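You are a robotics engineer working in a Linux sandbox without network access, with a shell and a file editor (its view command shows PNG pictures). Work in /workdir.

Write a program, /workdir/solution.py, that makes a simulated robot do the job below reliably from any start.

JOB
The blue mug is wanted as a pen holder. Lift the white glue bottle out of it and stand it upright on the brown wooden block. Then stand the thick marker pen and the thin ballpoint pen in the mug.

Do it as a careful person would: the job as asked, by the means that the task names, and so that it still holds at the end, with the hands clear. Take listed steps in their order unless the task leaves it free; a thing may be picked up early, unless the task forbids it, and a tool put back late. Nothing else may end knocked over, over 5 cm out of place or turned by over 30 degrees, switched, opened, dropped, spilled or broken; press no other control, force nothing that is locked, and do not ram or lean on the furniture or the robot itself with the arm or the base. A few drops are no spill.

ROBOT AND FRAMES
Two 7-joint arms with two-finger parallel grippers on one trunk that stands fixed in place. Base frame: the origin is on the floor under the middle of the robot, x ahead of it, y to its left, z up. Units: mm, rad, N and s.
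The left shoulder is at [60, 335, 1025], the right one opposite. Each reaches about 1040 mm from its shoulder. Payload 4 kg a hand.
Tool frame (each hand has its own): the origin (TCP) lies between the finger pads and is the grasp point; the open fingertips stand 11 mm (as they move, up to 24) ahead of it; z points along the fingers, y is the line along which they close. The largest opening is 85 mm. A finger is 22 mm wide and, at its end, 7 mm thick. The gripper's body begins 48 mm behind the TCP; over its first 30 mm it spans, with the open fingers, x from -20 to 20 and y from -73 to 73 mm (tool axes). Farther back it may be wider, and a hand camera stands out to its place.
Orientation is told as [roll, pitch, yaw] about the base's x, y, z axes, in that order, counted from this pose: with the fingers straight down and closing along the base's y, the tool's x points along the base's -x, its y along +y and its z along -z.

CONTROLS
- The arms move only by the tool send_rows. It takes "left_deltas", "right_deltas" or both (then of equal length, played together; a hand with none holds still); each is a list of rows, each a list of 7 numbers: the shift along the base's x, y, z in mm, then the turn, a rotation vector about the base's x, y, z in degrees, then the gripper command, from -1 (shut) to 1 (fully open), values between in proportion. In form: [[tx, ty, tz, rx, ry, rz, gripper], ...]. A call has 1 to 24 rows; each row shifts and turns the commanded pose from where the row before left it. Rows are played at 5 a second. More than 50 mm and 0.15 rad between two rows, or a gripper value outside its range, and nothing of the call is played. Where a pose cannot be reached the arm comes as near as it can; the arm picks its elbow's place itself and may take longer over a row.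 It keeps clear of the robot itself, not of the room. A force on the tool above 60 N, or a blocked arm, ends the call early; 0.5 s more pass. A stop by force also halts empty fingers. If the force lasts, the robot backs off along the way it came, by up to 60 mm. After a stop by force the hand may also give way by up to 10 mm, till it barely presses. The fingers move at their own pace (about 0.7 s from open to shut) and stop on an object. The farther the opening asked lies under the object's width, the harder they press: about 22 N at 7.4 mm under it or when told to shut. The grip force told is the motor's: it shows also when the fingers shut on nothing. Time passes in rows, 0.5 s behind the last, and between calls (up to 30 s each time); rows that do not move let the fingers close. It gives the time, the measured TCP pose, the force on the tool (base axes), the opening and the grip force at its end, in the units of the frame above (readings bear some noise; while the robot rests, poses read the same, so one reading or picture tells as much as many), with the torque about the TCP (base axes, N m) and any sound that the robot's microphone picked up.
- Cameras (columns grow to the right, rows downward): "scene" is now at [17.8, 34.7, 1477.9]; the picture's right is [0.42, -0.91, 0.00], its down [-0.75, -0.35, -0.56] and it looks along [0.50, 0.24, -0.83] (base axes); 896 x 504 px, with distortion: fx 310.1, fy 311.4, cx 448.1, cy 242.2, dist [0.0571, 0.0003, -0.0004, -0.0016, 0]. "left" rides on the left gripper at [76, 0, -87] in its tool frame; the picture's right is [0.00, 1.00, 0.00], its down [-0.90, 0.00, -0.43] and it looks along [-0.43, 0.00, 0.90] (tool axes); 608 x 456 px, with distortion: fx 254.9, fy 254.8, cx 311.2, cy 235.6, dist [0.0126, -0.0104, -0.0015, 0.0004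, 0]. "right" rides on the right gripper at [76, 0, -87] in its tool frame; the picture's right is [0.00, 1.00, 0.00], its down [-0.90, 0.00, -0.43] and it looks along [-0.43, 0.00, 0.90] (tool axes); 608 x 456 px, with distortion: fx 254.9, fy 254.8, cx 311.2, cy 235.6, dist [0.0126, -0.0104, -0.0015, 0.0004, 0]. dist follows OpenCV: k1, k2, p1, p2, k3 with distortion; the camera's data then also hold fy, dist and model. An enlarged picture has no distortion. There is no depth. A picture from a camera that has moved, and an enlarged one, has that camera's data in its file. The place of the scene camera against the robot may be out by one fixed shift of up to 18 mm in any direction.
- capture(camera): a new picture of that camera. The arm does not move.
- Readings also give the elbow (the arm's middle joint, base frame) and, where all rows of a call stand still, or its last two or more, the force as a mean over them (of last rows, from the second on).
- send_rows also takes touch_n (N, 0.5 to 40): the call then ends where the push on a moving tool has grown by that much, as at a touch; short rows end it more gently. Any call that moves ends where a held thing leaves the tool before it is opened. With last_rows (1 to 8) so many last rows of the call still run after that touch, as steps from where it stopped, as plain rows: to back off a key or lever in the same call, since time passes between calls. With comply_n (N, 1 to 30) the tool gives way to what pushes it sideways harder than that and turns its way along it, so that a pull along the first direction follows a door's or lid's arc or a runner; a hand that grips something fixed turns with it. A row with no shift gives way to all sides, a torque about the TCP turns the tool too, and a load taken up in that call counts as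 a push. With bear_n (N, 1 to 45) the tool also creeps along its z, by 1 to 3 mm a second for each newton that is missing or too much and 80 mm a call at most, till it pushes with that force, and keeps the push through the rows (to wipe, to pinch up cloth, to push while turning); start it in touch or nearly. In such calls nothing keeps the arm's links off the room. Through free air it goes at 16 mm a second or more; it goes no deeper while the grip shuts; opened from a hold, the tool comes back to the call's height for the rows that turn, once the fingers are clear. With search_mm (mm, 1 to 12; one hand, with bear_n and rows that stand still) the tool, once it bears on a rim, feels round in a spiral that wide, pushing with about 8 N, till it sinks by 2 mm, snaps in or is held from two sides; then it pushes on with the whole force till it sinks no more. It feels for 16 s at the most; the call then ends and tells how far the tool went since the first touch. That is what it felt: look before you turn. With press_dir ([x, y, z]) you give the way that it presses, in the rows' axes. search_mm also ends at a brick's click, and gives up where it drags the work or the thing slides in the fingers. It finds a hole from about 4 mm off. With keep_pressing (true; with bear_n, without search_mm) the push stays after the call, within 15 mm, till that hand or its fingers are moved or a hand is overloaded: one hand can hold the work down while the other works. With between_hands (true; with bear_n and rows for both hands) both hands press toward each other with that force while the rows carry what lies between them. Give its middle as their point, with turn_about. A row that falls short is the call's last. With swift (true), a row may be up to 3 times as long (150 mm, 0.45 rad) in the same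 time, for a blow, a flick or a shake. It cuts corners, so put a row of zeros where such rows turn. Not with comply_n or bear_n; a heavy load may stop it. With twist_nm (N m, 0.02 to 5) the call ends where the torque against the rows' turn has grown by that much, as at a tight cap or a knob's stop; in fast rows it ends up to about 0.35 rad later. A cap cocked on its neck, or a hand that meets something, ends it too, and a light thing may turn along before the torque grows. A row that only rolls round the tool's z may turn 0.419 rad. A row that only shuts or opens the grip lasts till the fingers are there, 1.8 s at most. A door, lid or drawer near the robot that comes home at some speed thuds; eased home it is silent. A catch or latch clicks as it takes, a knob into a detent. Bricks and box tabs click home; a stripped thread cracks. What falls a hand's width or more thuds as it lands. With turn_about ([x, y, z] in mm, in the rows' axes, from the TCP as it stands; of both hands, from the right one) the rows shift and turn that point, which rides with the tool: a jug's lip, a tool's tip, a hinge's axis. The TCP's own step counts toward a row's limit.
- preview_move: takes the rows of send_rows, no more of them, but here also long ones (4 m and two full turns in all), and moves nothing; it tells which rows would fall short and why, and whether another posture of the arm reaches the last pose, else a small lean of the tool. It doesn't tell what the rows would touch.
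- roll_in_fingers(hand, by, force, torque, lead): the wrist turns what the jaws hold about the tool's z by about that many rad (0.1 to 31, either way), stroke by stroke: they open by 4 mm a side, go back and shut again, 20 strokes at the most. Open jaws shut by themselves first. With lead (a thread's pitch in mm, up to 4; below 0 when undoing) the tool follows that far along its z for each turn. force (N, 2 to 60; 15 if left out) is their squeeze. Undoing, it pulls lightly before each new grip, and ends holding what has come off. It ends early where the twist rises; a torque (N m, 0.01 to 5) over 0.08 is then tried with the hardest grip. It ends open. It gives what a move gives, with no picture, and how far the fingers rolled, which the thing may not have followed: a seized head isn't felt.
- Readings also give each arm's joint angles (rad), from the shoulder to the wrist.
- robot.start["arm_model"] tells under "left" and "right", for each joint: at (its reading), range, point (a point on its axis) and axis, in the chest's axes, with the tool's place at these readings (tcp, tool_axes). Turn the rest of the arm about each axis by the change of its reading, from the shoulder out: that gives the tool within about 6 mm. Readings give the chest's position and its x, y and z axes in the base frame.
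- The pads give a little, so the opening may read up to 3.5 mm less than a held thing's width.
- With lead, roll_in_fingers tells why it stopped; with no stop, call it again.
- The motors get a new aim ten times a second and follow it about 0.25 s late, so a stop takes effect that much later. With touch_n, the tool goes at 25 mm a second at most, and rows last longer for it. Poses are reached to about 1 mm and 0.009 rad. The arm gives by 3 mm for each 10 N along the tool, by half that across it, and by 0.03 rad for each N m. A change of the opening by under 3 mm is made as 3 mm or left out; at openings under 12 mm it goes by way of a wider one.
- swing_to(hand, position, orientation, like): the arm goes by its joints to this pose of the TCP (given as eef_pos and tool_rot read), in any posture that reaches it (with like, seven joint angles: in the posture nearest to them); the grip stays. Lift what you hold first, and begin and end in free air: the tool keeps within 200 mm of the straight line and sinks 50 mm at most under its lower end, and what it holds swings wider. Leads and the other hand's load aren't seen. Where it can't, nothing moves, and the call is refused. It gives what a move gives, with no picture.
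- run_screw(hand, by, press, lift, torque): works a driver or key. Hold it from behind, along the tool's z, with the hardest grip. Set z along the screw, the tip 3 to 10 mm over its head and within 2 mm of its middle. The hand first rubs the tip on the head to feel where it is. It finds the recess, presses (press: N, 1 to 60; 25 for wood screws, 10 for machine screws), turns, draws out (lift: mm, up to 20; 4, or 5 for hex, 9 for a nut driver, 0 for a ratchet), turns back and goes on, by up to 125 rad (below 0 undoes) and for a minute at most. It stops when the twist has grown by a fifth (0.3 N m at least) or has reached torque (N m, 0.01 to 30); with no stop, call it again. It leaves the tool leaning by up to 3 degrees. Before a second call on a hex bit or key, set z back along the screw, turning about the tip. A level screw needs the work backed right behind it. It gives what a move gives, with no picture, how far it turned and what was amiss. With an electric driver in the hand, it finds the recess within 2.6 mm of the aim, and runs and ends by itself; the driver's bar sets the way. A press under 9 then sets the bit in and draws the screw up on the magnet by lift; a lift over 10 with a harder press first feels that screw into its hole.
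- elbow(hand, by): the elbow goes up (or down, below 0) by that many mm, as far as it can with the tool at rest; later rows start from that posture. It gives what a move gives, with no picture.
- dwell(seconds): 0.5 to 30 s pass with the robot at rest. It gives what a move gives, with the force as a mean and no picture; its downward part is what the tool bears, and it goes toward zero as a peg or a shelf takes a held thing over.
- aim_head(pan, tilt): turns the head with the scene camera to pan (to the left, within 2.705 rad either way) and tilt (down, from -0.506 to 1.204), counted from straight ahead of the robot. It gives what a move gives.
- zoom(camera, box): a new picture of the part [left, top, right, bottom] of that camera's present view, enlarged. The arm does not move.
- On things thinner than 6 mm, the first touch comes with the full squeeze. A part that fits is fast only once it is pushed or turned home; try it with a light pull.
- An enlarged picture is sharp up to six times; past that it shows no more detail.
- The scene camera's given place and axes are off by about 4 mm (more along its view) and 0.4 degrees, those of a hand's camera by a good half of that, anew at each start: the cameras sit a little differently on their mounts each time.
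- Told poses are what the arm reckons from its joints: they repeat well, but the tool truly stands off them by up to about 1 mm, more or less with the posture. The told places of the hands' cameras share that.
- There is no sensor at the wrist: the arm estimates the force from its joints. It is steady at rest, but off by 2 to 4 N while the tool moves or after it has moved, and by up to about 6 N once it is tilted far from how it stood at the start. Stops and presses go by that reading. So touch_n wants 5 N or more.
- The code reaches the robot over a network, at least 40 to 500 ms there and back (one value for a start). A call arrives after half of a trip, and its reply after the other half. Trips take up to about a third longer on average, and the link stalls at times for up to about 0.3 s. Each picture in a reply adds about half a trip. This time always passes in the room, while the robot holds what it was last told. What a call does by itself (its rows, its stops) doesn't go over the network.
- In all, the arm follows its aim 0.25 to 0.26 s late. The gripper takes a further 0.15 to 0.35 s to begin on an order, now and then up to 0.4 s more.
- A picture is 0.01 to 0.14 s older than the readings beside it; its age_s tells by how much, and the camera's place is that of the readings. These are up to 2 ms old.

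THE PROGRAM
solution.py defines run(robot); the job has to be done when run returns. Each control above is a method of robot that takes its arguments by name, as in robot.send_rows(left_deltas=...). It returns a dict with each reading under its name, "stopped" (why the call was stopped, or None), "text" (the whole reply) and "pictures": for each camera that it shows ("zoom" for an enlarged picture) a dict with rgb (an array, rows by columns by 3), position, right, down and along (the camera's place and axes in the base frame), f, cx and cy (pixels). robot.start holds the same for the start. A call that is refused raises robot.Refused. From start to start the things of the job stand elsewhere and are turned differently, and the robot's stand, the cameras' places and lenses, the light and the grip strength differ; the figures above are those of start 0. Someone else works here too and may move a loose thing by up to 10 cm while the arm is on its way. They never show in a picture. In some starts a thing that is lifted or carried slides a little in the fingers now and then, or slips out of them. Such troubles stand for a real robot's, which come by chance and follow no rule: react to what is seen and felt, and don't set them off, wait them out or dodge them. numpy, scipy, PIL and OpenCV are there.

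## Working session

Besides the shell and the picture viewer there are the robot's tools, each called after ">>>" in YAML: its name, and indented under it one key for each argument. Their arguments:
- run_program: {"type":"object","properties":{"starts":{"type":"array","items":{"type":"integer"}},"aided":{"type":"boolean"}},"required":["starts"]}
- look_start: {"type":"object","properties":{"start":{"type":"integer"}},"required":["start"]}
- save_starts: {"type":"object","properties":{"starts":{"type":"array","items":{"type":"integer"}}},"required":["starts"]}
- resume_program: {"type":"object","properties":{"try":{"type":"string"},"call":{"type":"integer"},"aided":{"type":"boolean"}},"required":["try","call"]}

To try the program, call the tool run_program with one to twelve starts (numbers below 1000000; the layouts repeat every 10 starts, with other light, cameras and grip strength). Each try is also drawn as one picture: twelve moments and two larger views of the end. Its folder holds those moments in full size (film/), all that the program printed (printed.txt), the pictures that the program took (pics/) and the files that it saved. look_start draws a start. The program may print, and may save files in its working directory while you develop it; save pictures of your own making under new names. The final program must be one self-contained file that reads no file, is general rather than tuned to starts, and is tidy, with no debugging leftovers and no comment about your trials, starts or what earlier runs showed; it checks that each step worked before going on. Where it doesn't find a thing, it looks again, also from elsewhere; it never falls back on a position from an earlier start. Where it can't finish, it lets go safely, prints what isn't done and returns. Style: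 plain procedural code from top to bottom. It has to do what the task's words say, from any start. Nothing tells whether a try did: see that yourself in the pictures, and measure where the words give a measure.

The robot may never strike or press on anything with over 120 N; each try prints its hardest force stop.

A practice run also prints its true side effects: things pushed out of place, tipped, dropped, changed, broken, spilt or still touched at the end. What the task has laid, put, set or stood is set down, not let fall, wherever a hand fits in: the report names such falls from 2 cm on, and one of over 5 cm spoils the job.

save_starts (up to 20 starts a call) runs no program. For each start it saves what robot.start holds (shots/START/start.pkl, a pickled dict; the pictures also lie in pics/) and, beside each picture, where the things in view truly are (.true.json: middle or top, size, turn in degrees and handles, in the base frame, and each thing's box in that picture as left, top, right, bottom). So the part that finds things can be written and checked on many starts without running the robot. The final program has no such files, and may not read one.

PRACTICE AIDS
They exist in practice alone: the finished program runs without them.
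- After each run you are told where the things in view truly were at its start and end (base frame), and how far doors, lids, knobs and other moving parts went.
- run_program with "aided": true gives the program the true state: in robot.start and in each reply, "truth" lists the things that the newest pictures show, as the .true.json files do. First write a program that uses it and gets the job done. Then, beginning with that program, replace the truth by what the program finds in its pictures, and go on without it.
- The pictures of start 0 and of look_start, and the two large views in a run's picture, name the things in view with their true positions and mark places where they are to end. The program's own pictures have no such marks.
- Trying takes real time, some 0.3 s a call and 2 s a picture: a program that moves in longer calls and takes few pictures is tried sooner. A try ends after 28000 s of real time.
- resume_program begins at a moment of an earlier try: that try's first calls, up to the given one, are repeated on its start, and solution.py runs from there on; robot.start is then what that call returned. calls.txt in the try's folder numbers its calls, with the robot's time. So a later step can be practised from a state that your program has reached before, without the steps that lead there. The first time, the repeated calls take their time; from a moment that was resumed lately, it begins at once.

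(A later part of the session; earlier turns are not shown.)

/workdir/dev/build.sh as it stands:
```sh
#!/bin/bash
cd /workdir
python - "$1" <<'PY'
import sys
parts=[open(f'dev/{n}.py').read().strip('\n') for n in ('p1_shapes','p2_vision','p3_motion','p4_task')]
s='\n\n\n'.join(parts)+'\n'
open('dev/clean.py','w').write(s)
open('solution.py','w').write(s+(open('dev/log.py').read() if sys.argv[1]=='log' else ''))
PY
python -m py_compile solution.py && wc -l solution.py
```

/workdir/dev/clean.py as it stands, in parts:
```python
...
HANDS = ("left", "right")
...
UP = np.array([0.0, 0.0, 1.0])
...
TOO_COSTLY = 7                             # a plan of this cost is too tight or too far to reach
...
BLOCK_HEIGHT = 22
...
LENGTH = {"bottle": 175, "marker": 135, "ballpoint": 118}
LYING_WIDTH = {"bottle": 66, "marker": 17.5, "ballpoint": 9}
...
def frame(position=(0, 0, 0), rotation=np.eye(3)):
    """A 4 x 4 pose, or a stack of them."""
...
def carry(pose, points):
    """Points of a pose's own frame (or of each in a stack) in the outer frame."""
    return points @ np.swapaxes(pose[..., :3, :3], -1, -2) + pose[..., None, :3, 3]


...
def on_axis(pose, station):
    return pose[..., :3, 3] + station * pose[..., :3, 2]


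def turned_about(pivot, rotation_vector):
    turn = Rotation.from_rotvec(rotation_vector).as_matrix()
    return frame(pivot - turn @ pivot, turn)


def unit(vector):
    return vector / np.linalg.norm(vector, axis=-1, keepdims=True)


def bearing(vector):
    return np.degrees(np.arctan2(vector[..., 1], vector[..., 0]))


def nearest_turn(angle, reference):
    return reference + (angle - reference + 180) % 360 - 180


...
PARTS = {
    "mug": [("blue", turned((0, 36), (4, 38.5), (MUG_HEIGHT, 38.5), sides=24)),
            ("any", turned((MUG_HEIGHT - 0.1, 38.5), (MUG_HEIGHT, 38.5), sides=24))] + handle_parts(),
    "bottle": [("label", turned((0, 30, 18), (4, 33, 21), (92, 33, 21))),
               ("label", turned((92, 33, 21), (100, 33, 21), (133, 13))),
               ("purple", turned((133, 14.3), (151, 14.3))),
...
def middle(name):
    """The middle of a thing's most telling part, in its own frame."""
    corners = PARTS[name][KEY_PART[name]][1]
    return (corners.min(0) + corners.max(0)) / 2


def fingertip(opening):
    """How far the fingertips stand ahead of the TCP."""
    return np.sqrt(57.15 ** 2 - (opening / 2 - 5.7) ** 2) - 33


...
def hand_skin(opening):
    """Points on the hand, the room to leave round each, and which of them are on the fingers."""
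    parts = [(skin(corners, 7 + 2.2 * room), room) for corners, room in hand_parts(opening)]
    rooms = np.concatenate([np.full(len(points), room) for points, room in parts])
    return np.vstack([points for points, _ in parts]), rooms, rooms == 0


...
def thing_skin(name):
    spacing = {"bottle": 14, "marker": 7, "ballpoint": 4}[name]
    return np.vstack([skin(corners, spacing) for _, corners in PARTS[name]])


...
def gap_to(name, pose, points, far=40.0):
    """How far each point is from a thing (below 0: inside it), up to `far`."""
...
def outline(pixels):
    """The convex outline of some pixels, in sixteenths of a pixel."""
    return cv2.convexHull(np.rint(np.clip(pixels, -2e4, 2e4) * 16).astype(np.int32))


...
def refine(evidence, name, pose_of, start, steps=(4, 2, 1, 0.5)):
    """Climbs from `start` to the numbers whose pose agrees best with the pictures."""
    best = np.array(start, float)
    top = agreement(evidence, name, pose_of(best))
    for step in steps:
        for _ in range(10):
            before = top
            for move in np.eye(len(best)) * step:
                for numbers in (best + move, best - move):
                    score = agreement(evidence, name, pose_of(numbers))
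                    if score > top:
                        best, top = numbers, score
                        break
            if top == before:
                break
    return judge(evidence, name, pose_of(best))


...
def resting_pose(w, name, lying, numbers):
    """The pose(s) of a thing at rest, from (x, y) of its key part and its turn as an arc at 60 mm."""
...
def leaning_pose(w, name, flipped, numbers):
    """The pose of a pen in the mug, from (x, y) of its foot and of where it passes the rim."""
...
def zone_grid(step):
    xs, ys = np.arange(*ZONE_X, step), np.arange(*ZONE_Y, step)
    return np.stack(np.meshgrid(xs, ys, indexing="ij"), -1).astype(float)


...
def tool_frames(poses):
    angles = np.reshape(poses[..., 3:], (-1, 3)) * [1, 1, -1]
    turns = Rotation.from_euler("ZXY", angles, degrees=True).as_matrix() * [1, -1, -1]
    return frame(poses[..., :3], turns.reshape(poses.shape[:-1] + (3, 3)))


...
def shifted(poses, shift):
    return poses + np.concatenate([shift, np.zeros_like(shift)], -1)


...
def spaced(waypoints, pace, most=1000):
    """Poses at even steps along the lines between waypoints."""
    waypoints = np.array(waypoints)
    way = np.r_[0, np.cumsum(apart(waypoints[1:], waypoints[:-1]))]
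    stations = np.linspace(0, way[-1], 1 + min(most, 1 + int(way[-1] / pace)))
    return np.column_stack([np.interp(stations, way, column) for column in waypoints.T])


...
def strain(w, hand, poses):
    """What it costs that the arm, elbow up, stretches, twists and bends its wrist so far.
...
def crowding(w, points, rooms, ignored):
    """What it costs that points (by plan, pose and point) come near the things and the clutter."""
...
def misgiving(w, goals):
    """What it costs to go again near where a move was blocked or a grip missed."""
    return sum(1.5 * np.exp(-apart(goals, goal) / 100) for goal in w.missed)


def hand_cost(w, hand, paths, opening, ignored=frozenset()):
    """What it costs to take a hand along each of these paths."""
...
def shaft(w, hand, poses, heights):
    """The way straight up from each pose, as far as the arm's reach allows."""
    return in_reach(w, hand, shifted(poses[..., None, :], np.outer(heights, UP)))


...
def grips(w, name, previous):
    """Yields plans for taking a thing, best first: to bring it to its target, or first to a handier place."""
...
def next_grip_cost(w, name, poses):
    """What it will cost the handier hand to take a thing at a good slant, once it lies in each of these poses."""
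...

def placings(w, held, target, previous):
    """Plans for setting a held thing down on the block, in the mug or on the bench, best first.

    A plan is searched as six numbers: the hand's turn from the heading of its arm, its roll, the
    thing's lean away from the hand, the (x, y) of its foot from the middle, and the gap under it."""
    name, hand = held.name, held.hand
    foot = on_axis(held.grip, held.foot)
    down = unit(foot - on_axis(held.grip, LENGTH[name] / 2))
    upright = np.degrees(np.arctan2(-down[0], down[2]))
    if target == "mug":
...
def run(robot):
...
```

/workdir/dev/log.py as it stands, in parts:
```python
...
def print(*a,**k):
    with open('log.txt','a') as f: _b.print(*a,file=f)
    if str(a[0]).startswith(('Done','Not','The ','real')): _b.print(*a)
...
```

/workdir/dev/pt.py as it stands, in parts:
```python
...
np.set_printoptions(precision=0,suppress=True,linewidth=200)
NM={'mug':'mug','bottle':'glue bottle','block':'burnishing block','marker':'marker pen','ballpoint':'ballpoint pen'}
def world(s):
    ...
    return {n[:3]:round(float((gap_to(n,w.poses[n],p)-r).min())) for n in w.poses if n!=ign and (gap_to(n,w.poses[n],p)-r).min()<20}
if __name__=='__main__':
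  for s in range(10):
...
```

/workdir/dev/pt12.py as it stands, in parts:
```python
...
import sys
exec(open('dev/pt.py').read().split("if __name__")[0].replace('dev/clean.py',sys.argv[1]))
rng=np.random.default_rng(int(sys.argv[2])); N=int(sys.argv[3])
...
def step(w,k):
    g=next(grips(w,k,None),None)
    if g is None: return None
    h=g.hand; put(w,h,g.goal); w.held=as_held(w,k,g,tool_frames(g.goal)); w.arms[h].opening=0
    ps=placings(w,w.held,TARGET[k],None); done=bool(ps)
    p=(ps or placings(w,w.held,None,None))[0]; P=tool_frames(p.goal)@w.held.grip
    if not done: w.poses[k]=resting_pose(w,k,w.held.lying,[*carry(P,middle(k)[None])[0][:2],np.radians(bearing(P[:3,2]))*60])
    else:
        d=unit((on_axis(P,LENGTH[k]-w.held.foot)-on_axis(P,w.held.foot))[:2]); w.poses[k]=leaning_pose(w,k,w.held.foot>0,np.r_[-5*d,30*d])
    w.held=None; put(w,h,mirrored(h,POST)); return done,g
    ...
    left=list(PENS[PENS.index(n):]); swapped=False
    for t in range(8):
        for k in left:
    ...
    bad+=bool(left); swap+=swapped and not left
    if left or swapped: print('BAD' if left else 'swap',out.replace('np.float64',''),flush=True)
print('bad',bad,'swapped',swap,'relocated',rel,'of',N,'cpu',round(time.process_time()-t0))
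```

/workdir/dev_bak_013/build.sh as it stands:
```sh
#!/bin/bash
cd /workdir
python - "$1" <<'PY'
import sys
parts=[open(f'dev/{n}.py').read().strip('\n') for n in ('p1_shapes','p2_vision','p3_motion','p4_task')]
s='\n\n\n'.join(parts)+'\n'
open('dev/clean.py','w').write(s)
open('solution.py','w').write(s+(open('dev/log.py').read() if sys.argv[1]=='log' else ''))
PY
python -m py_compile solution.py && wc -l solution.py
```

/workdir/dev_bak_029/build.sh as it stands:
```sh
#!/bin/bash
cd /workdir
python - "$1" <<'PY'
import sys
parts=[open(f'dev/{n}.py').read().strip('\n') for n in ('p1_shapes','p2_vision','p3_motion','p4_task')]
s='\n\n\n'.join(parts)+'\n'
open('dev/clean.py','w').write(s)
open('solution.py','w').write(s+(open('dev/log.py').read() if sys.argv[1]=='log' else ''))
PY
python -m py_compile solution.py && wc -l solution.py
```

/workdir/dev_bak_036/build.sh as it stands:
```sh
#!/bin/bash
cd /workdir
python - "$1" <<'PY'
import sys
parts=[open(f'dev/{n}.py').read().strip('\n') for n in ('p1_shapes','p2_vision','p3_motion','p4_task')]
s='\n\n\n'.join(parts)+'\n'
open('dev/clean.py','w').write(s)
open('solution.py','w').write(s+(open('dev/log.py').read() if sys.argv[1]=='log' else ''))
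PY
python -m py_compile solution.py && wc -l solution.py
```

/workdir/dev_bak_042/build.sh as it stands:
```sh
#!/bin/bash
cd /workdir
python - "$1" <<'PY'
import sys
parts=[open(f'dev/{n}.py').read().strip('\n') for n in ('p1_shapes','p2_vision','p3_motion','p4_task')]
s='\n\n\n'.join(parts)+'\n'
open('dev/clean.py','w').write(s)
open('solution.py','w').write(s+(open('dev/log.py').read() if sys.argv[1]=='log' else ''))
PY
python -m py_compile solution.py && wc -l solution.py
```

```bash
cd /workdir && cat > dev/pt13.py <<'E'
import sys,re
exec(open('dev/pt.py').read().split("if __name__")[0])
def cases(files=('my/a.txt','my/b.txt')):
    for f in files:
        for l in open(f):
            m=re.match(r'(BAD|swap) (\d+) L(\d) (\w+) \[(.*?)\] \[(.*?)\]',l)
            if not m: continue
            w=world(int(m[3])); n=m[4]; a,b=(np.array(x.split(),float) for x in (m[5],m[6])); mx,my=w.poses['mug'][:2,3]; G=zone_grid(5)
            cov=(((G[...,1]<my-275)|(G[...,1]>my+330)|(G[...,0]>mx+230))&(G[...,0]>w.front+10)).astype(np.uint8)
            w.clutter=5*(cv2.distanceTransform(1-cov,cv2.DIST_L2,3)-cv2.distanceTransform(cov,cv2.DIST_L2,3))
            w.poses['bottle']=frame(BLOCK_HEIGHT*UP)@w.poses['block']
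            if n=='ballpoint': w.poses['marker']=leaning_pose(w,'marker',False,[-5,0,30,0])
            w.poses[n]=resting_pose(w,n,True,[*(a+unit(b-a)*middle(n)[2]),np.radians(bearing(b-a))*60])
            yield f'{f[3]}{m[2]} {n[:3]}',w,n
if __name__=='__main__':
  ims=[]
  for tag,w,name in cases():
    pose=w.poses[name]; rows=[]
    for hand in HANDS:
        ahead=bearing(pose[:3,3]-w.arms[hand].shoulder); width=LYING_WIDTH[name]
        for skew in (0,-15,15,-30,30):
            op=round(width+12+abs(skew)/5); P=[]; K=[]
            for end,slant,share,roll in itertools.product((1,-1),(-45,-20,0,20,36),(0.07,0.28,0.5,0.72,0.93),(0,-15,15,-30,30)):
                ang=(nearest_turn(bearing(end*pose[:3,2])+skew,ahead),roll,-slant); T=tool_frames(np.r_[0,0,0,ang])[:3,:3]
                g=np.r_[np.r_[on_axis(pose,share*LENGTH[name])[:2],w.table+1+(width/2+7)*abs(np.sin(np.radians(roll)))]-T@(11*np.sign(slant),0,fingertip(width)),ang]
                P.append(np.vstack([g,shaft(w,hand,g,(20,45,70,100,130,165,200))])); K.append((roll,share,skew,slant,end))
            r=hand_cost(w,hand,np.array(P),op,{name}); rows+=[(*k,x) for k,x in zip(K,r)]
    R=np.array(rows); outer=np.where(R[:,4]>0,R[:,1]>0.9,R[:,1]<0.1); ends=np.abs(R[:,1]-.5)>.4
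    f=lambda m:f'{R[m,5].min():5.1f}'
    print(tag,'now',f(outer&(R[:,0]==0)),'ends',f(ends&(R[:,0]==0)),'stations',f(R[:,0]==0),'roll15',f(outer&(abs(R[:,0])<=15)),'roll30',f(outer),'ends+15',f(ends&(abs(R[:,0])<=15)),'all15',f(abs(R[:,0])<=15),'all',f(R[:,0]<99),R[R[:,5].argmin(),:5].round(2).tolist(),flush=True)
    im=np.full((220,220,3),255,np.uint8); c=w.poses['mug'][:2,3]+(0,-60)
    for n,p in w.poses.items():
        for _,cs in PARTS[n]: cv2.polylines(im,[outline(110-(carry(p,cs)[:,:2]-c)[:,::-1]*0.5)],True,(0,0,255) if n==name else (0,0,0),1,cv2.LINE_AA,shift=4)
    cv2.putText(im,tag,(3,14),0,0.45,(200,0,0)); ims.append(im)
  ims+=[ims[0]*0]*(-len(ims)%7); cv2.imwrite('my/cases.png',np.vstack([np.hstack(ims[i:i+7]) for i in range(0,len(ims),7)]))
E
OMP_NUM_THREADS=1 timeout 570 python dev/pt13.py
```

```text
a0 mar now   1.7 ends   1.2 stations   0.7 roll15   1.2 roll30   1.2 ends+15   0.7 all15   0.7 all   0.6 [30.0, 0.28, 15.0, -20.0, -1.0]
a5 mar now  19.7 ends  19.7 stations  19.7 roll15  19.7 roll30   1.3 ends+15  19.7 all15   4.5 all   1.0 [-30.0, 0.93, -15.0, -20.0, -1.0]
a6 mar now   7.5 ends   4.3 stations   4.2 roll15   1.7 roll30   0.7 ends+15   1.0 all15   1.0 all   0.7 [30.0, 0.72, 15.0, -20.0, 1.0]
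a10 bal now  27.0 ends  25.0 stations  23.5 roll15  22.9 roll30   5.3 ends+15  16.7 all15   5.5 all   1.9 [-30.0, 0.5, 30.0, -20.0, 1.0]
a13 bal now  39.5 ends  23.5 stations  23.5 roll15  17.3 roll30  17.3 ends+15  17.3 all15  17.3 all  17.3 [-15.0, 0.93, 30.0, 36.0, 1.0]
a19 bal now  28.6 ends  14.0 stations  14.0 roll15  14.6 roll30  14.6 ends+15  11.6 all15  11.6 all  11.6 [-15.0, 0.93, 30.0, -45.0, -1.0]
a23 mar now  24.9 ends  21.8 stations  21.8 roll15  18.4 roll30  18.0 ends+15  18.4 all15  18.4 all  18.0 [-30.0, 0.07, 15.0, 20.0, -1.0]
a29 mar now   5.4 ends   3.4 stations   1.1 roll15   1.1 roll30   0.6 ends+15   0.9 all15   0.8 all   0.6 [-30.0, 0.93, -30.0, -20.0, -1.0]
a31 bal now  12.2 ends   6.7 stations   6.7 roll15  12.2 roll30  12.2 ends+15   6.7 all15   6.7 all   6.7 [0.0, 0.93, 15.0, -45.0, -1.0]
a33 bal now  10.3 ends   8.3 stations   8.3 roll15   1.4 roll30   0.7 ends+15   1.4 all15   1.4 all   0.7 [-30.0, 0.07, 15.0, 0.0, -1.0]
a35 bal now  18.4 ends  12.1 stations  12.1 roll15   3.5 roll30   3.5 ends+15   2.7 all15   2.7 all   2.7 [-15.0, 0.93, -30.0, -45.0, -1.0]
a37 bal now   9.4 ends   9.4 stations   9.4 roll15   9.4 roll30   9.4 ends+15   9.4 all15   2.9 all   1.5 [-30.0, 0.5, 0.0, 20.0, -1.0]
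a38 bal now  30.7 ends  17.6 stations  17.6 roll15  18.5 roll30  15.4 ends+15  17.6 all15  17.6 all  15.4 [30.0, 0.07, 30.0, 36.0, -1.0]
a41 mar now   4.9 ends   2.8 stations   0.7 roll15   4.2 roll30   3.7 ends+15   1.9 all15   0.7 all   0.7 [0.0, 0.5, -15.0, -45.0, 1.0]
a50 bal now  34.7 ends  26.9 stations  26.9 roll15  11.9 roll30   3.7 ends+15   9.5 all15   9.5 all   2.7 [-30.0, 0.07, 0.0, 20.0, 1.0]
a55 bal now  26.5 ends  20.4 stations  20.4 roll15  18.4 roll30  17.1 ends+15  16.5 all15  16.5 all  16.5 [-15.0, 0.07, 15.0, -45.0, 1.0]
a58 bal now 119.6 ends 116.7 stations  80.5 roll15 104.3 roll30   8.1 ends+15 104.3 all15  28.5 all   2.7 [30.0, 0.28, -30.0, 36.0, -1.0]
b5 mar now  12.3 ends  12.3 stations  12.3 roll15   1.3 roll30   0.7 ends+15   1.3 all15   1.3 all   0.7 [-30.0, 0.28, -15.0, -20.0, -1.0]
b8 mar now  38.5 ends  38.5 stations  15.6 roll15  18.7 roll30   3.2 ends+15  18.7 all15   2.9 all   1.3 [30.0, 0.72, -15.0, 36.0, -1.0]
b11 bal now   8.6 ends   8.6 stations   8.6 roll15   7.5 roll30   0.9 ends+15   7.5 all15   7.5 all   0.9 [-30.0, 0.07, 15.0, 0.0, -1.0]
b14 bal now  22.7 ends  22.7 stations  15.2 roll15  13.0 roll30  13.0 ends+15  13.0 all15   2.1 all   1.1 [30.0, 0.5, 30.0, 0.0, -1.0]
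b19 bal now  12.2 ends  11.1 stations  11.1 roll15  11.0 roll30   3.1 ends+15   9.7 all15   9.7 all   1.8 [-30.0, 0.07, 0.0, 0.0, 1.0]
b23 mar now   0.8 ends   0.6 stations   0.6 roll15   0.8 roll30   0.8 ends+15   0.6 all15   0.6 all   0.6 [0.0, 0.07, -30.0, -45.0, 1.0]
b24 mar now  16.7 ends  12.1 stations  12.1 roll15  11.7 roll30   5.6 ends+15  11.2 all15   4.2 all   0.9 [30.0, 0.72, -30.0, 0.0, 1.0]
b29 mar now  12.2 ends  11.8 stations  10.8 roll15   2.9 roll30   0.9 ends+15   2.0 all15   2.0 all   0.9 [30.0, 0.93, -30.0, 0.0, 1.0]
b31 bal now  21.5 ends  21.5 stations  18.2 roll15  20.7 roll30   9.1 ends+15  20.7 all15  10.5 all   1.9 [-30.0, 0.72, 0.0, -20.0, -1.0]
b32 bal now  20.7 ends  20.4 stations  16.1 roll15   1.3 roll30   0.7 ends+15   1.3 all15   1.3 all   0.7 [-30.0, 0.07, 0.0, -20.0, -1.0]
b35 bal now  12.8 ends  11.8 stations  11.8 roll15  10.4 roll30  10.4 ends+15  10.4 all15  10.4 all   3.3 [-30.0, 0.07, 0.0, 20.0, 1.0]
b36 bal now   6.6 ends   6.5 stations   1.5 roll15   1.4 roll30   0.7 ends+15   1.3 all15   0.8 all   0.6 [30.0, 0.07, 0.0, -20.0, 1.0]
b44 mar now   5.8 ends   3.0 stations   3.0 roll15   3.2 roll30   1.1 ends+15   2.0 all15   1.9 all   1.1 [-30.0, 0.93, 15.0, -20.0, 1.0]
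b49 mar now  12.2 ends  12.2 stations  12.2 roll15  12.2 roll30  12.2 ends+15  12.2 all15   3.8 all   1.1 [-30.0, 0.28, 0.0, 20.0, 1.0]
b51 bal now  67.4 ends  67.4 stations  20.5 roll15  34.0 roll30  19.6 ends+15  26.8 all15  13.0 all   2.3 [-30.0, 0.5, 15.0, 20.0, -1.0]
b56 bal now  18.4 ends   5.5 stations   5.5 roll15   2.0 roll30   0.8 ends+15   1.2 all15   1.2 all   0.7 [30.0, 0.28, 30.0, -20.0, -1.0]
```

View /workdir/my/cases.png

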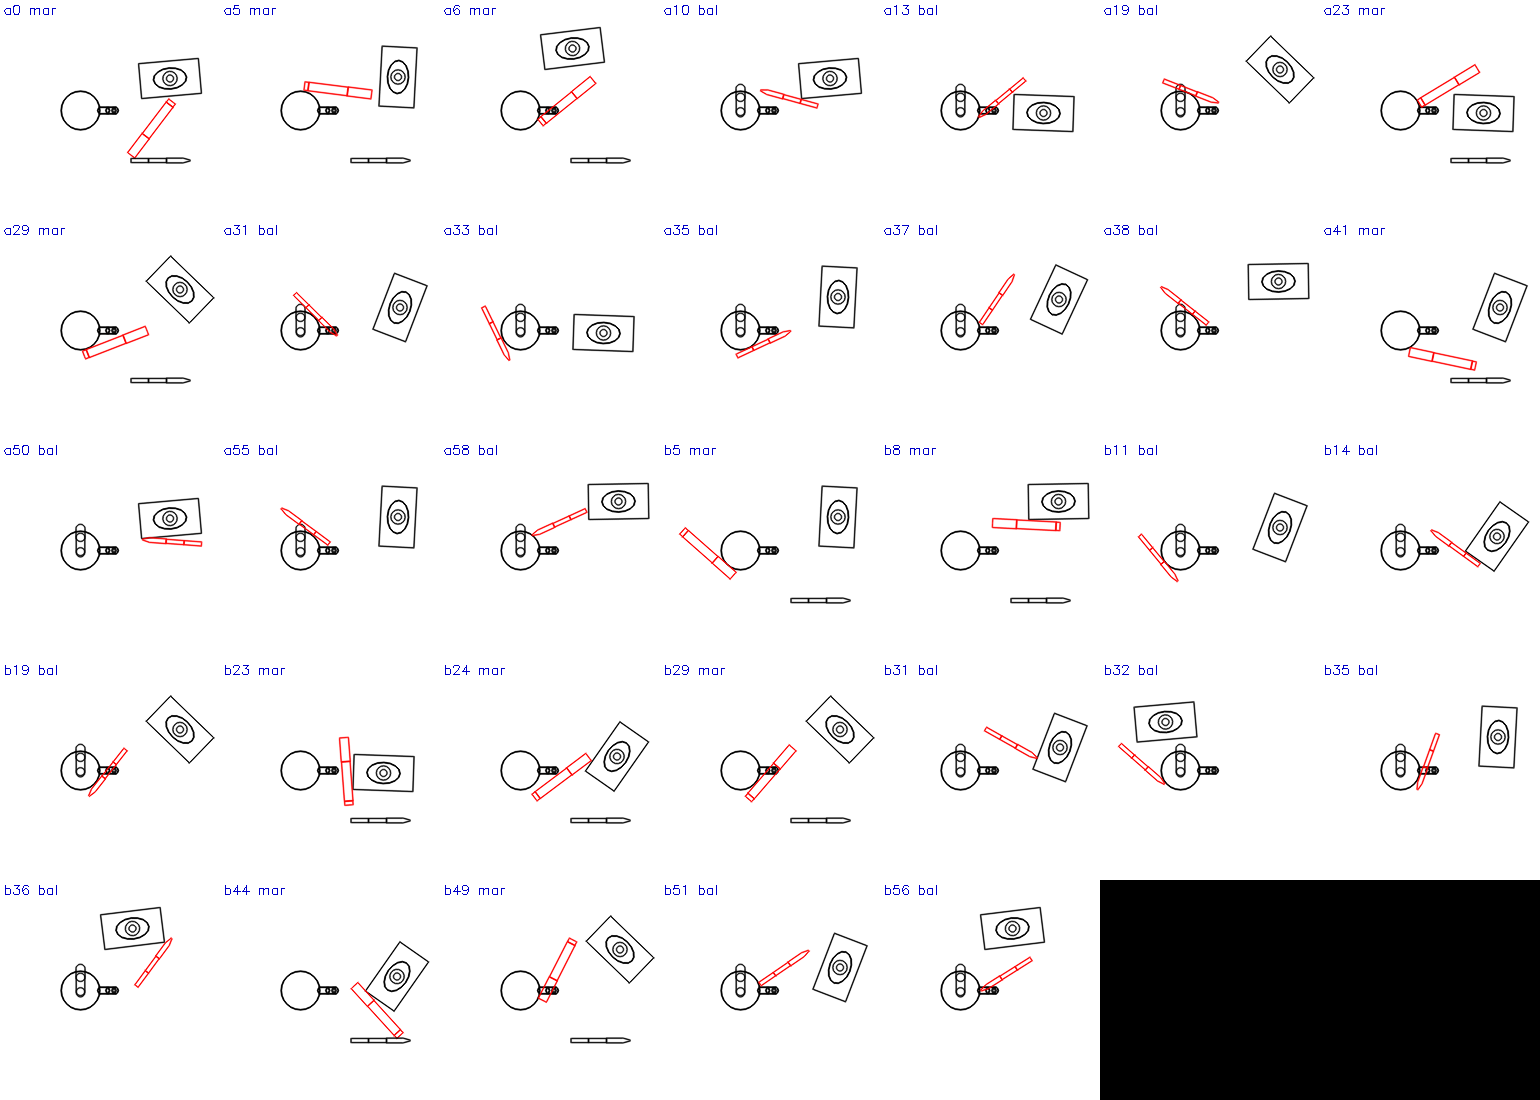

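```bash
cd /workdir && python - <<'E'
import sys; sys.path.insert(0,'dev'); from ed import sub
sub(3,'''def placings(w, held, target, previous):
''','''def pushed(name, pose, station, shift):
    """A lying pen's pose once one end is pushed by some shift, with the other end trailing."""
    end, other = on_axis(pose, station), on_axis(pose, LENGTH[name] - station)
    turn = np.radians(bearing(other - end - shift) - bearing(other - end))
    return frame(shift) @ turned_about(end, turn * UP) @ pose


def nudges(w, name, previous):
    """Plans for pushing a hemmed-in pen toward open bench with shut fingers, best first."""
    pose, plans = w.poses[name], []
    leans = np.array(list(itertools.product((0, 90, 180, 270), (-30, 0, 30), (-30, 0, 30))), float)
    corners = np.c_[-11 * np.sign(leans[:, 2]), 7 * np.sign(leans[:, 1]), np.full(len(leans), fingertip(0))]
    for key in itertools.product([previous.hand] if previous else HANDS, (0, LENGTH[name]), (-90, 0, 90), (30, 55)):
        hand, station, turn, length = key
        inward = unit((on_axis(pose, LENGTH[name] / 2) - on_axis(pose, station)) * [1, 1, 0])
        way = Rotation.from_rotvec(turn * UP, degrees=True).apply(inward)
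        ways = np.stack([pushed(name, pose, station, share * length * way) for share in (0, 0.3, 0.6, 1)])
        load = carry(ways, thing_skin(name))[None]
        jamming = crowding(w, load, 0, {name})[0] - crowding(w, load[:, :1], 0, {name})[0]
        if jamming > 2 or load[0, -1, :, 0].min() < w.front + 30:
            continue
        spot = on_axis(pose, station) - 18 * way + (10 * inward - LYING_WIDTH[name] / 2 * way) * (turn != 0)
        angles = leans + (bearing(way), 0, 0)
        angles[:, 0] = nearest_turn(angles[:, 0], bearing(spot - w.arms[hand].shoulder))
        turns = tool_frames(np.c_[np.zeros_like(angles), angles])[:, :3, :3]
        goals = np.c_[np.r_[spot[:2], w.table + 1] - (turns @ corners[..., None])[..., 0], angles]
        push = (length + 12) * way
        down = shaft(w, hand, goals, (0, 20, 45, 70, 100, 150, 200))
        along = shifted(goals[:, None], np.vstack([0.5 * push, push, push + 45 * UP, push + 100 * UP]))
        risks = np.maximum(hand_cost(w, hand, down, 0), hand_cost(w, hand, along, 0, {name}))
        costs = risks + misgiving(w, goals) + 3 * np.log(1 + next_grip_cost(w, name, ways[-1:]))
        plans += [SimpleNamespace(key=(key, i), hand=hand, opening=0, goal=goals[i], near=down[i, 2], push=push,
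                                  cost=costs[i] + np.abs(leans[i, 1:]).sum() / 60)
                  for i in np.flatnonzero(risks < TOO_COSTLY)]
    return sorted(plans, key=lambda plan: plan.cost - (plan.key == (previous and previous.key)))[:30]


def placings(w, held, target, previous):
''')
E
bash dev/build.sh log; python - <<'E'
s=open('/workdir/dev/pt12.py').read()
s=s.replace("    if g is None: return None\n","""    if g is None:
        ns=nudges(w,k,None)
        if not ns: return None
        p=ns[0]; (hand,station,turn,length),i=p.key; w.poses[k]=pushed(k,w.poses[k],station,unit(p.push)*length)
        return False,SimpleNamespace(station=station,key=(0,'NUDGE',turn,length),cost=p.cost)
""").replace("if left or swapped:","if left or swapped or 'NUDGE' in out:").replace("'BAD' if left else 'swap'","'BAD' if left else 'swap' if swapped else 'ok'").replace("range(8)","range(10)")
open('/workdir/dev/pt14.py','w').write(s)
E
cat > dev/pt15.py <<'E'
exec(open('dev/pt13.py').read().split("if __name__=='__main__':\n  ims")[0])
part=int(sys.argv[1])
for j,(tag,w,k) in enumerate(cases()):
    if j%2!=part: continue
    out=tag; t0=time.process_time()
    for t in range(4):
        g=next(grips(w,k,None),None)
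        if g: out+=f' | grip {g.key[1:4]} {g.cost:.1f}'; break
        ns=nudges(w,k,None)
        if not ns: out+=' | NONE'; break
        p=ns[0]; (hand,station,turn,length),i=p.key; w.poses[k]=pushed(k,w.poses[k],station,unit(p.push)*length)
        out+=f' | {hand[0]} {station} {turn} {length} {p.goal[3:].round().astype(int).tolist()} c{p.cost:.1f}'
        low=carry(tool_frames(p.goal),hand_skin(0)[0])[:,2].min()-w.table
        if abs(low-1)>1: out+=f' LOW{low:.1f}'
    else: out+=' LOOP'
    print(out,f'{time.process_time()-t0:.0f}s',flush=True)
E
export OMP_NUM_THREADS=1; (timeout 550 python dev/pt15.py 0 > my/c.txt 2>&1 &); timeout 550 python dev/pt15.py 1 > my/d.txt 2>&1; sleep 20; cat my/c.txt my/d.txt | cut -c1-190
```

```text
1411 solution.py
a0 mar | NONE 2s
a6 mar | NONE 3s
a13 bal | NONE 2s
a23 mar | NONE 3s
a31 bal | NONE 3s
a35 bal | r 118 0 55 [25, 0, 30] c6.4 | grip (-1, 36, 0) 1.2 5s
a38 bal | NONE 3s
a50 bal | r 0 90 55 [86, -30, -30] c11.5 | grip (-1, 36, 0) 5.2 3s
a58 bal | NONE 2s
b8 mar | NONE 2s
b14 bal | NONE 3s
b23 mar | r 0 90 30 [94, -30, -30] c7.4 | grip (-1, 36, 0) 2.0 4s
b29 mar | r 135 90 30 [139, -30, 0] c13.6 | r 135 0 30 [127, -30, 0] c11.9 | r 135 0 55 [37, 0, 30] c8.3 | grip (-1, 36, 0) 1.4 10s
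b32 bal | NONE 2s
b36 bal | r 0 -90 55 [-36, 30, 0] c4.5 | grip (-1, 36, 0) 1.5 4s
b49 mar | NONE 2s
b56 bal | NONE 3s
a5 mar | NONE 3s
a10 bal | NONE 3s
a19 bal | NONE 3s
a29 mar | r 135 90 55 [-69, 30, 0] c8.7 | grip (1, 10, 0) 2.0 5s
a33 bal | l 0 0 30 [26, -30, 0] c5.2 | grip (1, 42, 0) 1.5 5s
a37 bal | NONE 3s
a41 mar | NONE 2s
a55 bal | NONE 3s
b5 mar | l 0 0 55 [49, -30, 0] c6.1 | grip (1, 36, 0) 2.0 4s
b11 bal | l 0 0 30 [39, -30, 0] c7.3 | grip (1, 36, 0) 1.3 5s
b19 bal | r 0 90 55 [142, -30, 0] c12.9 | r 0 90 55 [117, -30, 0] c7.4 | grip (-1, 36, 0) 5.8 8s
b24 mar | NONE 2s
b31 bal | NONE 2s
b35 bal | NONE 4s
b44 mar | NONE 2s
b51 bal | NONE 4s
```

```bash
cd /workdir && cat > dev/pt16.py <<'E'
exec(open('dev/pt13.py').read().split("if __name__=='__main__':\n  ims")[0])
src=open('dev/clean.py').read(); src=src[src.index('def nudges'):src.index('def placings')]
src=src.replace("        if jamming > 2 or","        if 0 and jamming > 2 and").replace("        costs = risks","        j=risks.argmin(); P=carry(tool_frames(np.vstack([down[j],along[j]])),hand_skin(0)[0]); DBG.append((key,jamming,risks[j],leans[j],{n[:3]:round((gap_to(n,w.poses[n],P[:7] if n==name else P,25.)-hand_skin(0)[1]).min()) for n in w.poses},strain(w,hand,down[j]).max()))\n        costs = risks")
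exec(src)
for tag,w,k in cases():
    if tag.split()[0] not in sys.argv[1:]: continue
    DBG=[]; nudges(w,k,None); print(tag)
    for st in (0,LENGTH[k]):
        for turn in (-90,0,90):
            d=min([d for d in DBG if d[0][1:]==(st,turn,30)],key=lambda d:d[2])
            print('  ',d[0],f'jam{d[1]:.0f} risk{d[2]:.1f}',d[3],{a:b for a,b in d[4].items() if b<8},f'st{d[5]:.1f}')
E
python dev/pt16.py a0 a6 a10 a41 b24 b32 b56
```

```text
a0 mar
   ('left', 0, -90, 30) jam131 risk46.3 [  0. -30.  30.] {'blo': -6, 'mar': -1} st0.9
   ('left', 0, 0, 30) jam4 risk81.9 [  0.  30. -30.] {'mug': -5, 'bot': 1, 'blo': -5, 'mar': -4} st6.7
   ('right', 0, 90, 30) jam0 risk27.9 [180. -30.   0.] {'mug': 4, 'bot': 3, 'blo': -2, 'mar': -4} st0.9
   ('right', 135, -90, 30) jam9 risk7.1 [180.   0.  30.] {'bal': 1} st0.2
   ('right', 135, 0, 30) jam133 risk5.8 [90.  0. 30.] {'mar': 5, 'bal': 3} st0.1
   ('right', 135, 90, 30) jam0 risk11.8 [ 90.   0. -30.] {'mar': 5, 'bal': 0} st0.5
a6 mar
   ('right', 0, -90, 30) jam0 risk21.5 [180. -30.  30.] {'mug': -3} st0.1
   ('left', 0, 0, 30) jam1 risk17.7 [ 90. -30.  30.] {'mug': -3, 'mar': 4} st0.5
   ('right', 0, 90, 30) jam9 risk20.3 [ 0. 30. 30.] {'mug': -3, 'mar': -1} st0.3
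   ('right', 135, -90, 30) jam7 risk2.5 [ 90. -30.   0.] {'mar': 5} st0.4
   ('right', 135, 0, 30) jam4 risk2.9 [180.  30.  30.] {'mug': 6, 'blo': 7, 'mar': 6} st0.2
   ('left', 135, 90, 30) jam0 risk15.0 [180. -30.  30.] {'mug': 1, 'blo': 6, 'mar': 1} st0.8
a10 bal
   ('left', 0, -90, 30) jam88 risk90.9 [270.  30.   0.] {'bot': -1, 'blo': -8, 'bal': 7} st0.3
   ('right', 0, 0, 30) jam1 risk21.3 [  0. -30.  30.] {'blo': -3, 'bal': 4} st1.0
   ('left', 0, 90, 30) jam0 risk23.1 [270. -30.  30.] {'blo': 0, 'bal': 1} st1.0
   ('right', 118, -90, 30) jam12 risk28.3 [270. -30.  30.] {'mug': -4, 'bal': 7} st0.3
   ('right', 118, 0, 30) jam0 risk39.7 [180. -30.  30.] {'mug': -4, 'mar': -2} st0.4
   ('right', 118, 90, 30) jam19 risk31.2 [180. -30. -30.] {'mug': -5, 'bal': 3} st0.4
a41 mar
   ('right', 0, -90, 30) jam0 risk14.3 [270.  30. -30.] {'mar': 6, 'bal': 0} st1.9
   ('right', 0, 0, 30) jam5 risk2.5 [  0. -30.   0.] {'mar': 7} st0.3
   ('left', 0, 90, 30) jam11 risk1.4 [180.   0.  30.] {'bal': 7} st0.5
   ('left', 135, -90, 30) jam0 risk19.4 [90. 30.  0.] {'mug': -3, 'mar': 4} st0.3
   ('right', 135, 0, 30) jam0 risk18.5 [180. -30.  30.] {'mug': -3, 'mar': 6} st0.2
   ('right', 135, 90, 30) jam7 risk11.9 [ 90. -30.  30.] {'mug': -1, 'mar': 6} st0.4
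b24 mar
   ('right', 0, -90, 30) jam0 risk15.7 [90. 30.  0.] {'mug': -2, 'mar': 5} st0.2
   ('right', 0, 0, 30) jam43 risk3.4 [ 0. 30.  0.] {'mug': 4, 'mar': 7} st0.1
   ('right', 0, 90, 30) jam11 risk11.4 [ 0.  0. 30.] {'mug': -1, 'mar': 0} st0.1
   ('left', 135, -90, 30) jam0 risk83.1 [  0. -30.   0.] {'mug': -4, 'bot': 6, 'blo': -8, 'mar': 7} st0.5
   ('right', 135, 0, 30) jam0 risk113.5 [  0.   0. -30.] {'mug': -5, 'bot': -2, 'blo': -8, 'mar': 5} st1.0
   ('left', 135, 90, 30) jam146 risk64.6 [180. -30.  30.] {'mug': -4, 'bot': -2, 'blo': -6, 'mar': 1} st0.3
b32 bal
   ('left', 0, -90, 30) jam0 risk19.6 [270. -30.  30.] {'mug': -2, 'blo': 1} st0.3
   ('left', 0, 0, 30) jam7 risk1.3 [180. -30.  30.] {} st0.2
   ('left', 0, 90, 30) jam10 risk10.1 [ 90. -30.  30.] {'mug': 1, 'blo': 3, 'bal': 7} st0.3
   ('left', 118, -90, 30) jam10 risk20.0 [ 90. -30.  30.] {'mug': -3, 'bal': 7} st0.6
   ('left', 118, 0, 30) jam0 risk14.3 [270.  30.  30.] {'mug': -1, 'bal': 6} st0.6
   ('left', 118, 90, 30) jam0 risk18.3 [180. -30.  30.] {'mug': -1, 'bal': 2} st0.9
b56 bal
   ('right', 0, -90, 30) jam9 risk7.6 [270.  30.   0.] {'blo': 1, 'bal': 7} st0.3
   ('right', 0, 0, 30) jam9 risk3.4 [  0. -30.   0.] {'blo': 6, 'bal': 7} st0.7
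   ('right', 0, 90, 30) jam0 risk16.8 [180.  30.  30.] {'bal': -2} st0.9
   ('right', 118, -90, 30) jam0 risk26.4 [270. -30.  30.] {'mug': -4, 'bal': 4} st1.0
   ('right', 118, 0, 30) jam0 risk27.4 [180. -30. -30.] {'mug': -4, 'mar': 7, 'bal': 5} st0.3
   ('right', 118, 90, 30) jam7 risk27.0 [270.  30.   0.] {'mug': -4, 'mar': 4, 'bal': 7} st0.2
```

```bash
cd /workdir && cat > dev/land.py <<'E'
exec(open('dev/rp.py').read())
import re
ims={}; rows=[]
for f in sorted(glob.glob('runs/0[234]*/log.txt')):
    L=open(f).read().split('\n'); run=f[:-8]
    for i,l in enumerate(L):
        m=re.match(r'The (marker|ballpoint) has left',l)
        if not m: continue
        n=next((int(x.split()[0][4:]) for j,x in enumerate(L[i:],i) if x.startswith('LOOK') and f'{m[1][:3]}:NONE' not in x),None)
        try: d=pickle.load(open(f'{run}/look{n:02d}.pkl','rb'))
        except Exception: continue
        P=d['after']; k=m[1]
        if k not in P: continue
        pts=carry(P[k],thing_skin(k)); g={o:gap_to(o,P[o],pts,far=200.).min() for o in P if o!=k}; o=min(g,key=g.get)
        stop=next((x for x in L[i::-1] if 'STOP' in x),'')
        rows.append((round(g[o]),o[:3],k[:3],run[5:],(on_axis(P[k],LENGTH[k]/2)-P['mug'][:3,3]).round().astype(int).tolist(),re.findall(r'n\d+ \[.*?\]',stop)[:1],re.findall(r'row \d+',stop)[:1]))
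rows.sort(); print(len(rows))
for r in rows[:16]: print(*r)
print([r[0] for r in rows[16:]])
E
python dev/land.py
```

```text
60
4 mug mar 026_start90 [-14, -62, 9] ['n24 [618, 19, 789, 80, 0, -42]'] ['row 19']
6 blo mar 026_start93 [-16, -73, 9] ['n4 [650, 14, 818, 163, 0, -36]'] ['row 4']
9 blo mar 026_start93 [-14, -72, 9] ['n24 [532, -126, 790, -105, 0, -36]'] ['row 19']
11 blo bal 036_start381 [-52, -159, 5] ['n24 [766, -63, 890, -105, 0, -30]'] ['row 5']
15 bal mar 041_start180 [-146, -142, 9] ['n24 [650, 39, 846, 70, -1, -27]'] ['row 6']
15 mug bal 026_start94 [-76, -44, 4] ['n24 [621, -82, 791, 89, 0, -36]'] ['row 19']
19 mug mar 041_start180 [-64, 15, 9] ['n24 [711, 158, 912, -91, 0, 2]'] ['row 18']
21 mug mar 037_start145 [-77, 99, 9] ['n17 [764, 92, 975, 24, 0, 26]'] ['row 5']
22 mug bal 026_start93 [-82, -68, 5] ['n24 [621, -30, 790, 91, 0, -42]'] ['row 19']
23 mug mar 027_start107 [-39, 116, 9] ['n24 [735, 186, 879, 85, 0, -36]'] ['row 5']
24 bal mar 026_start92 [-139, -91, 9] ['n24 [607, -104, 790, 123, 0, -36]'] ['row 21']
29 mug bal 026_start92 [-93, 16, 5] ['n24 [720, -31, 790, 89, 0, -36]'] ['row 21']
29 mug mar 027_start107 [-42, 123, 9] ['n24 [718, 23, 950, 15, 2, 18]'] ['row 24']
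33 blo bal 038_start159 [-44, -199, 5] ['n4 [704, -85, 817, 118, 0, -36]'] ['row 4']
33 mug bal 026_start90 [-75, -91, 4] ['n24 [670, 16, 791, 90, 0, -36]'] ['row 21']
33 mug bal 042_start200 [-90, -74, 5] ['n24 [685, 77, 878, 70, 0, 2]'] ['row 15']
[36, 40, 40, 40, 42, 43, 46, 49, 49, 49, 52, 52, 53, 57, 58, 59, 61, 61, 61, 63, 65, 67, 72, 73, 74, 76, 81, 81, 83, 84, 85, 88, 89, 92, 95, 99, 102, 106, 112, 114, 114, 116, 130, 134]
```

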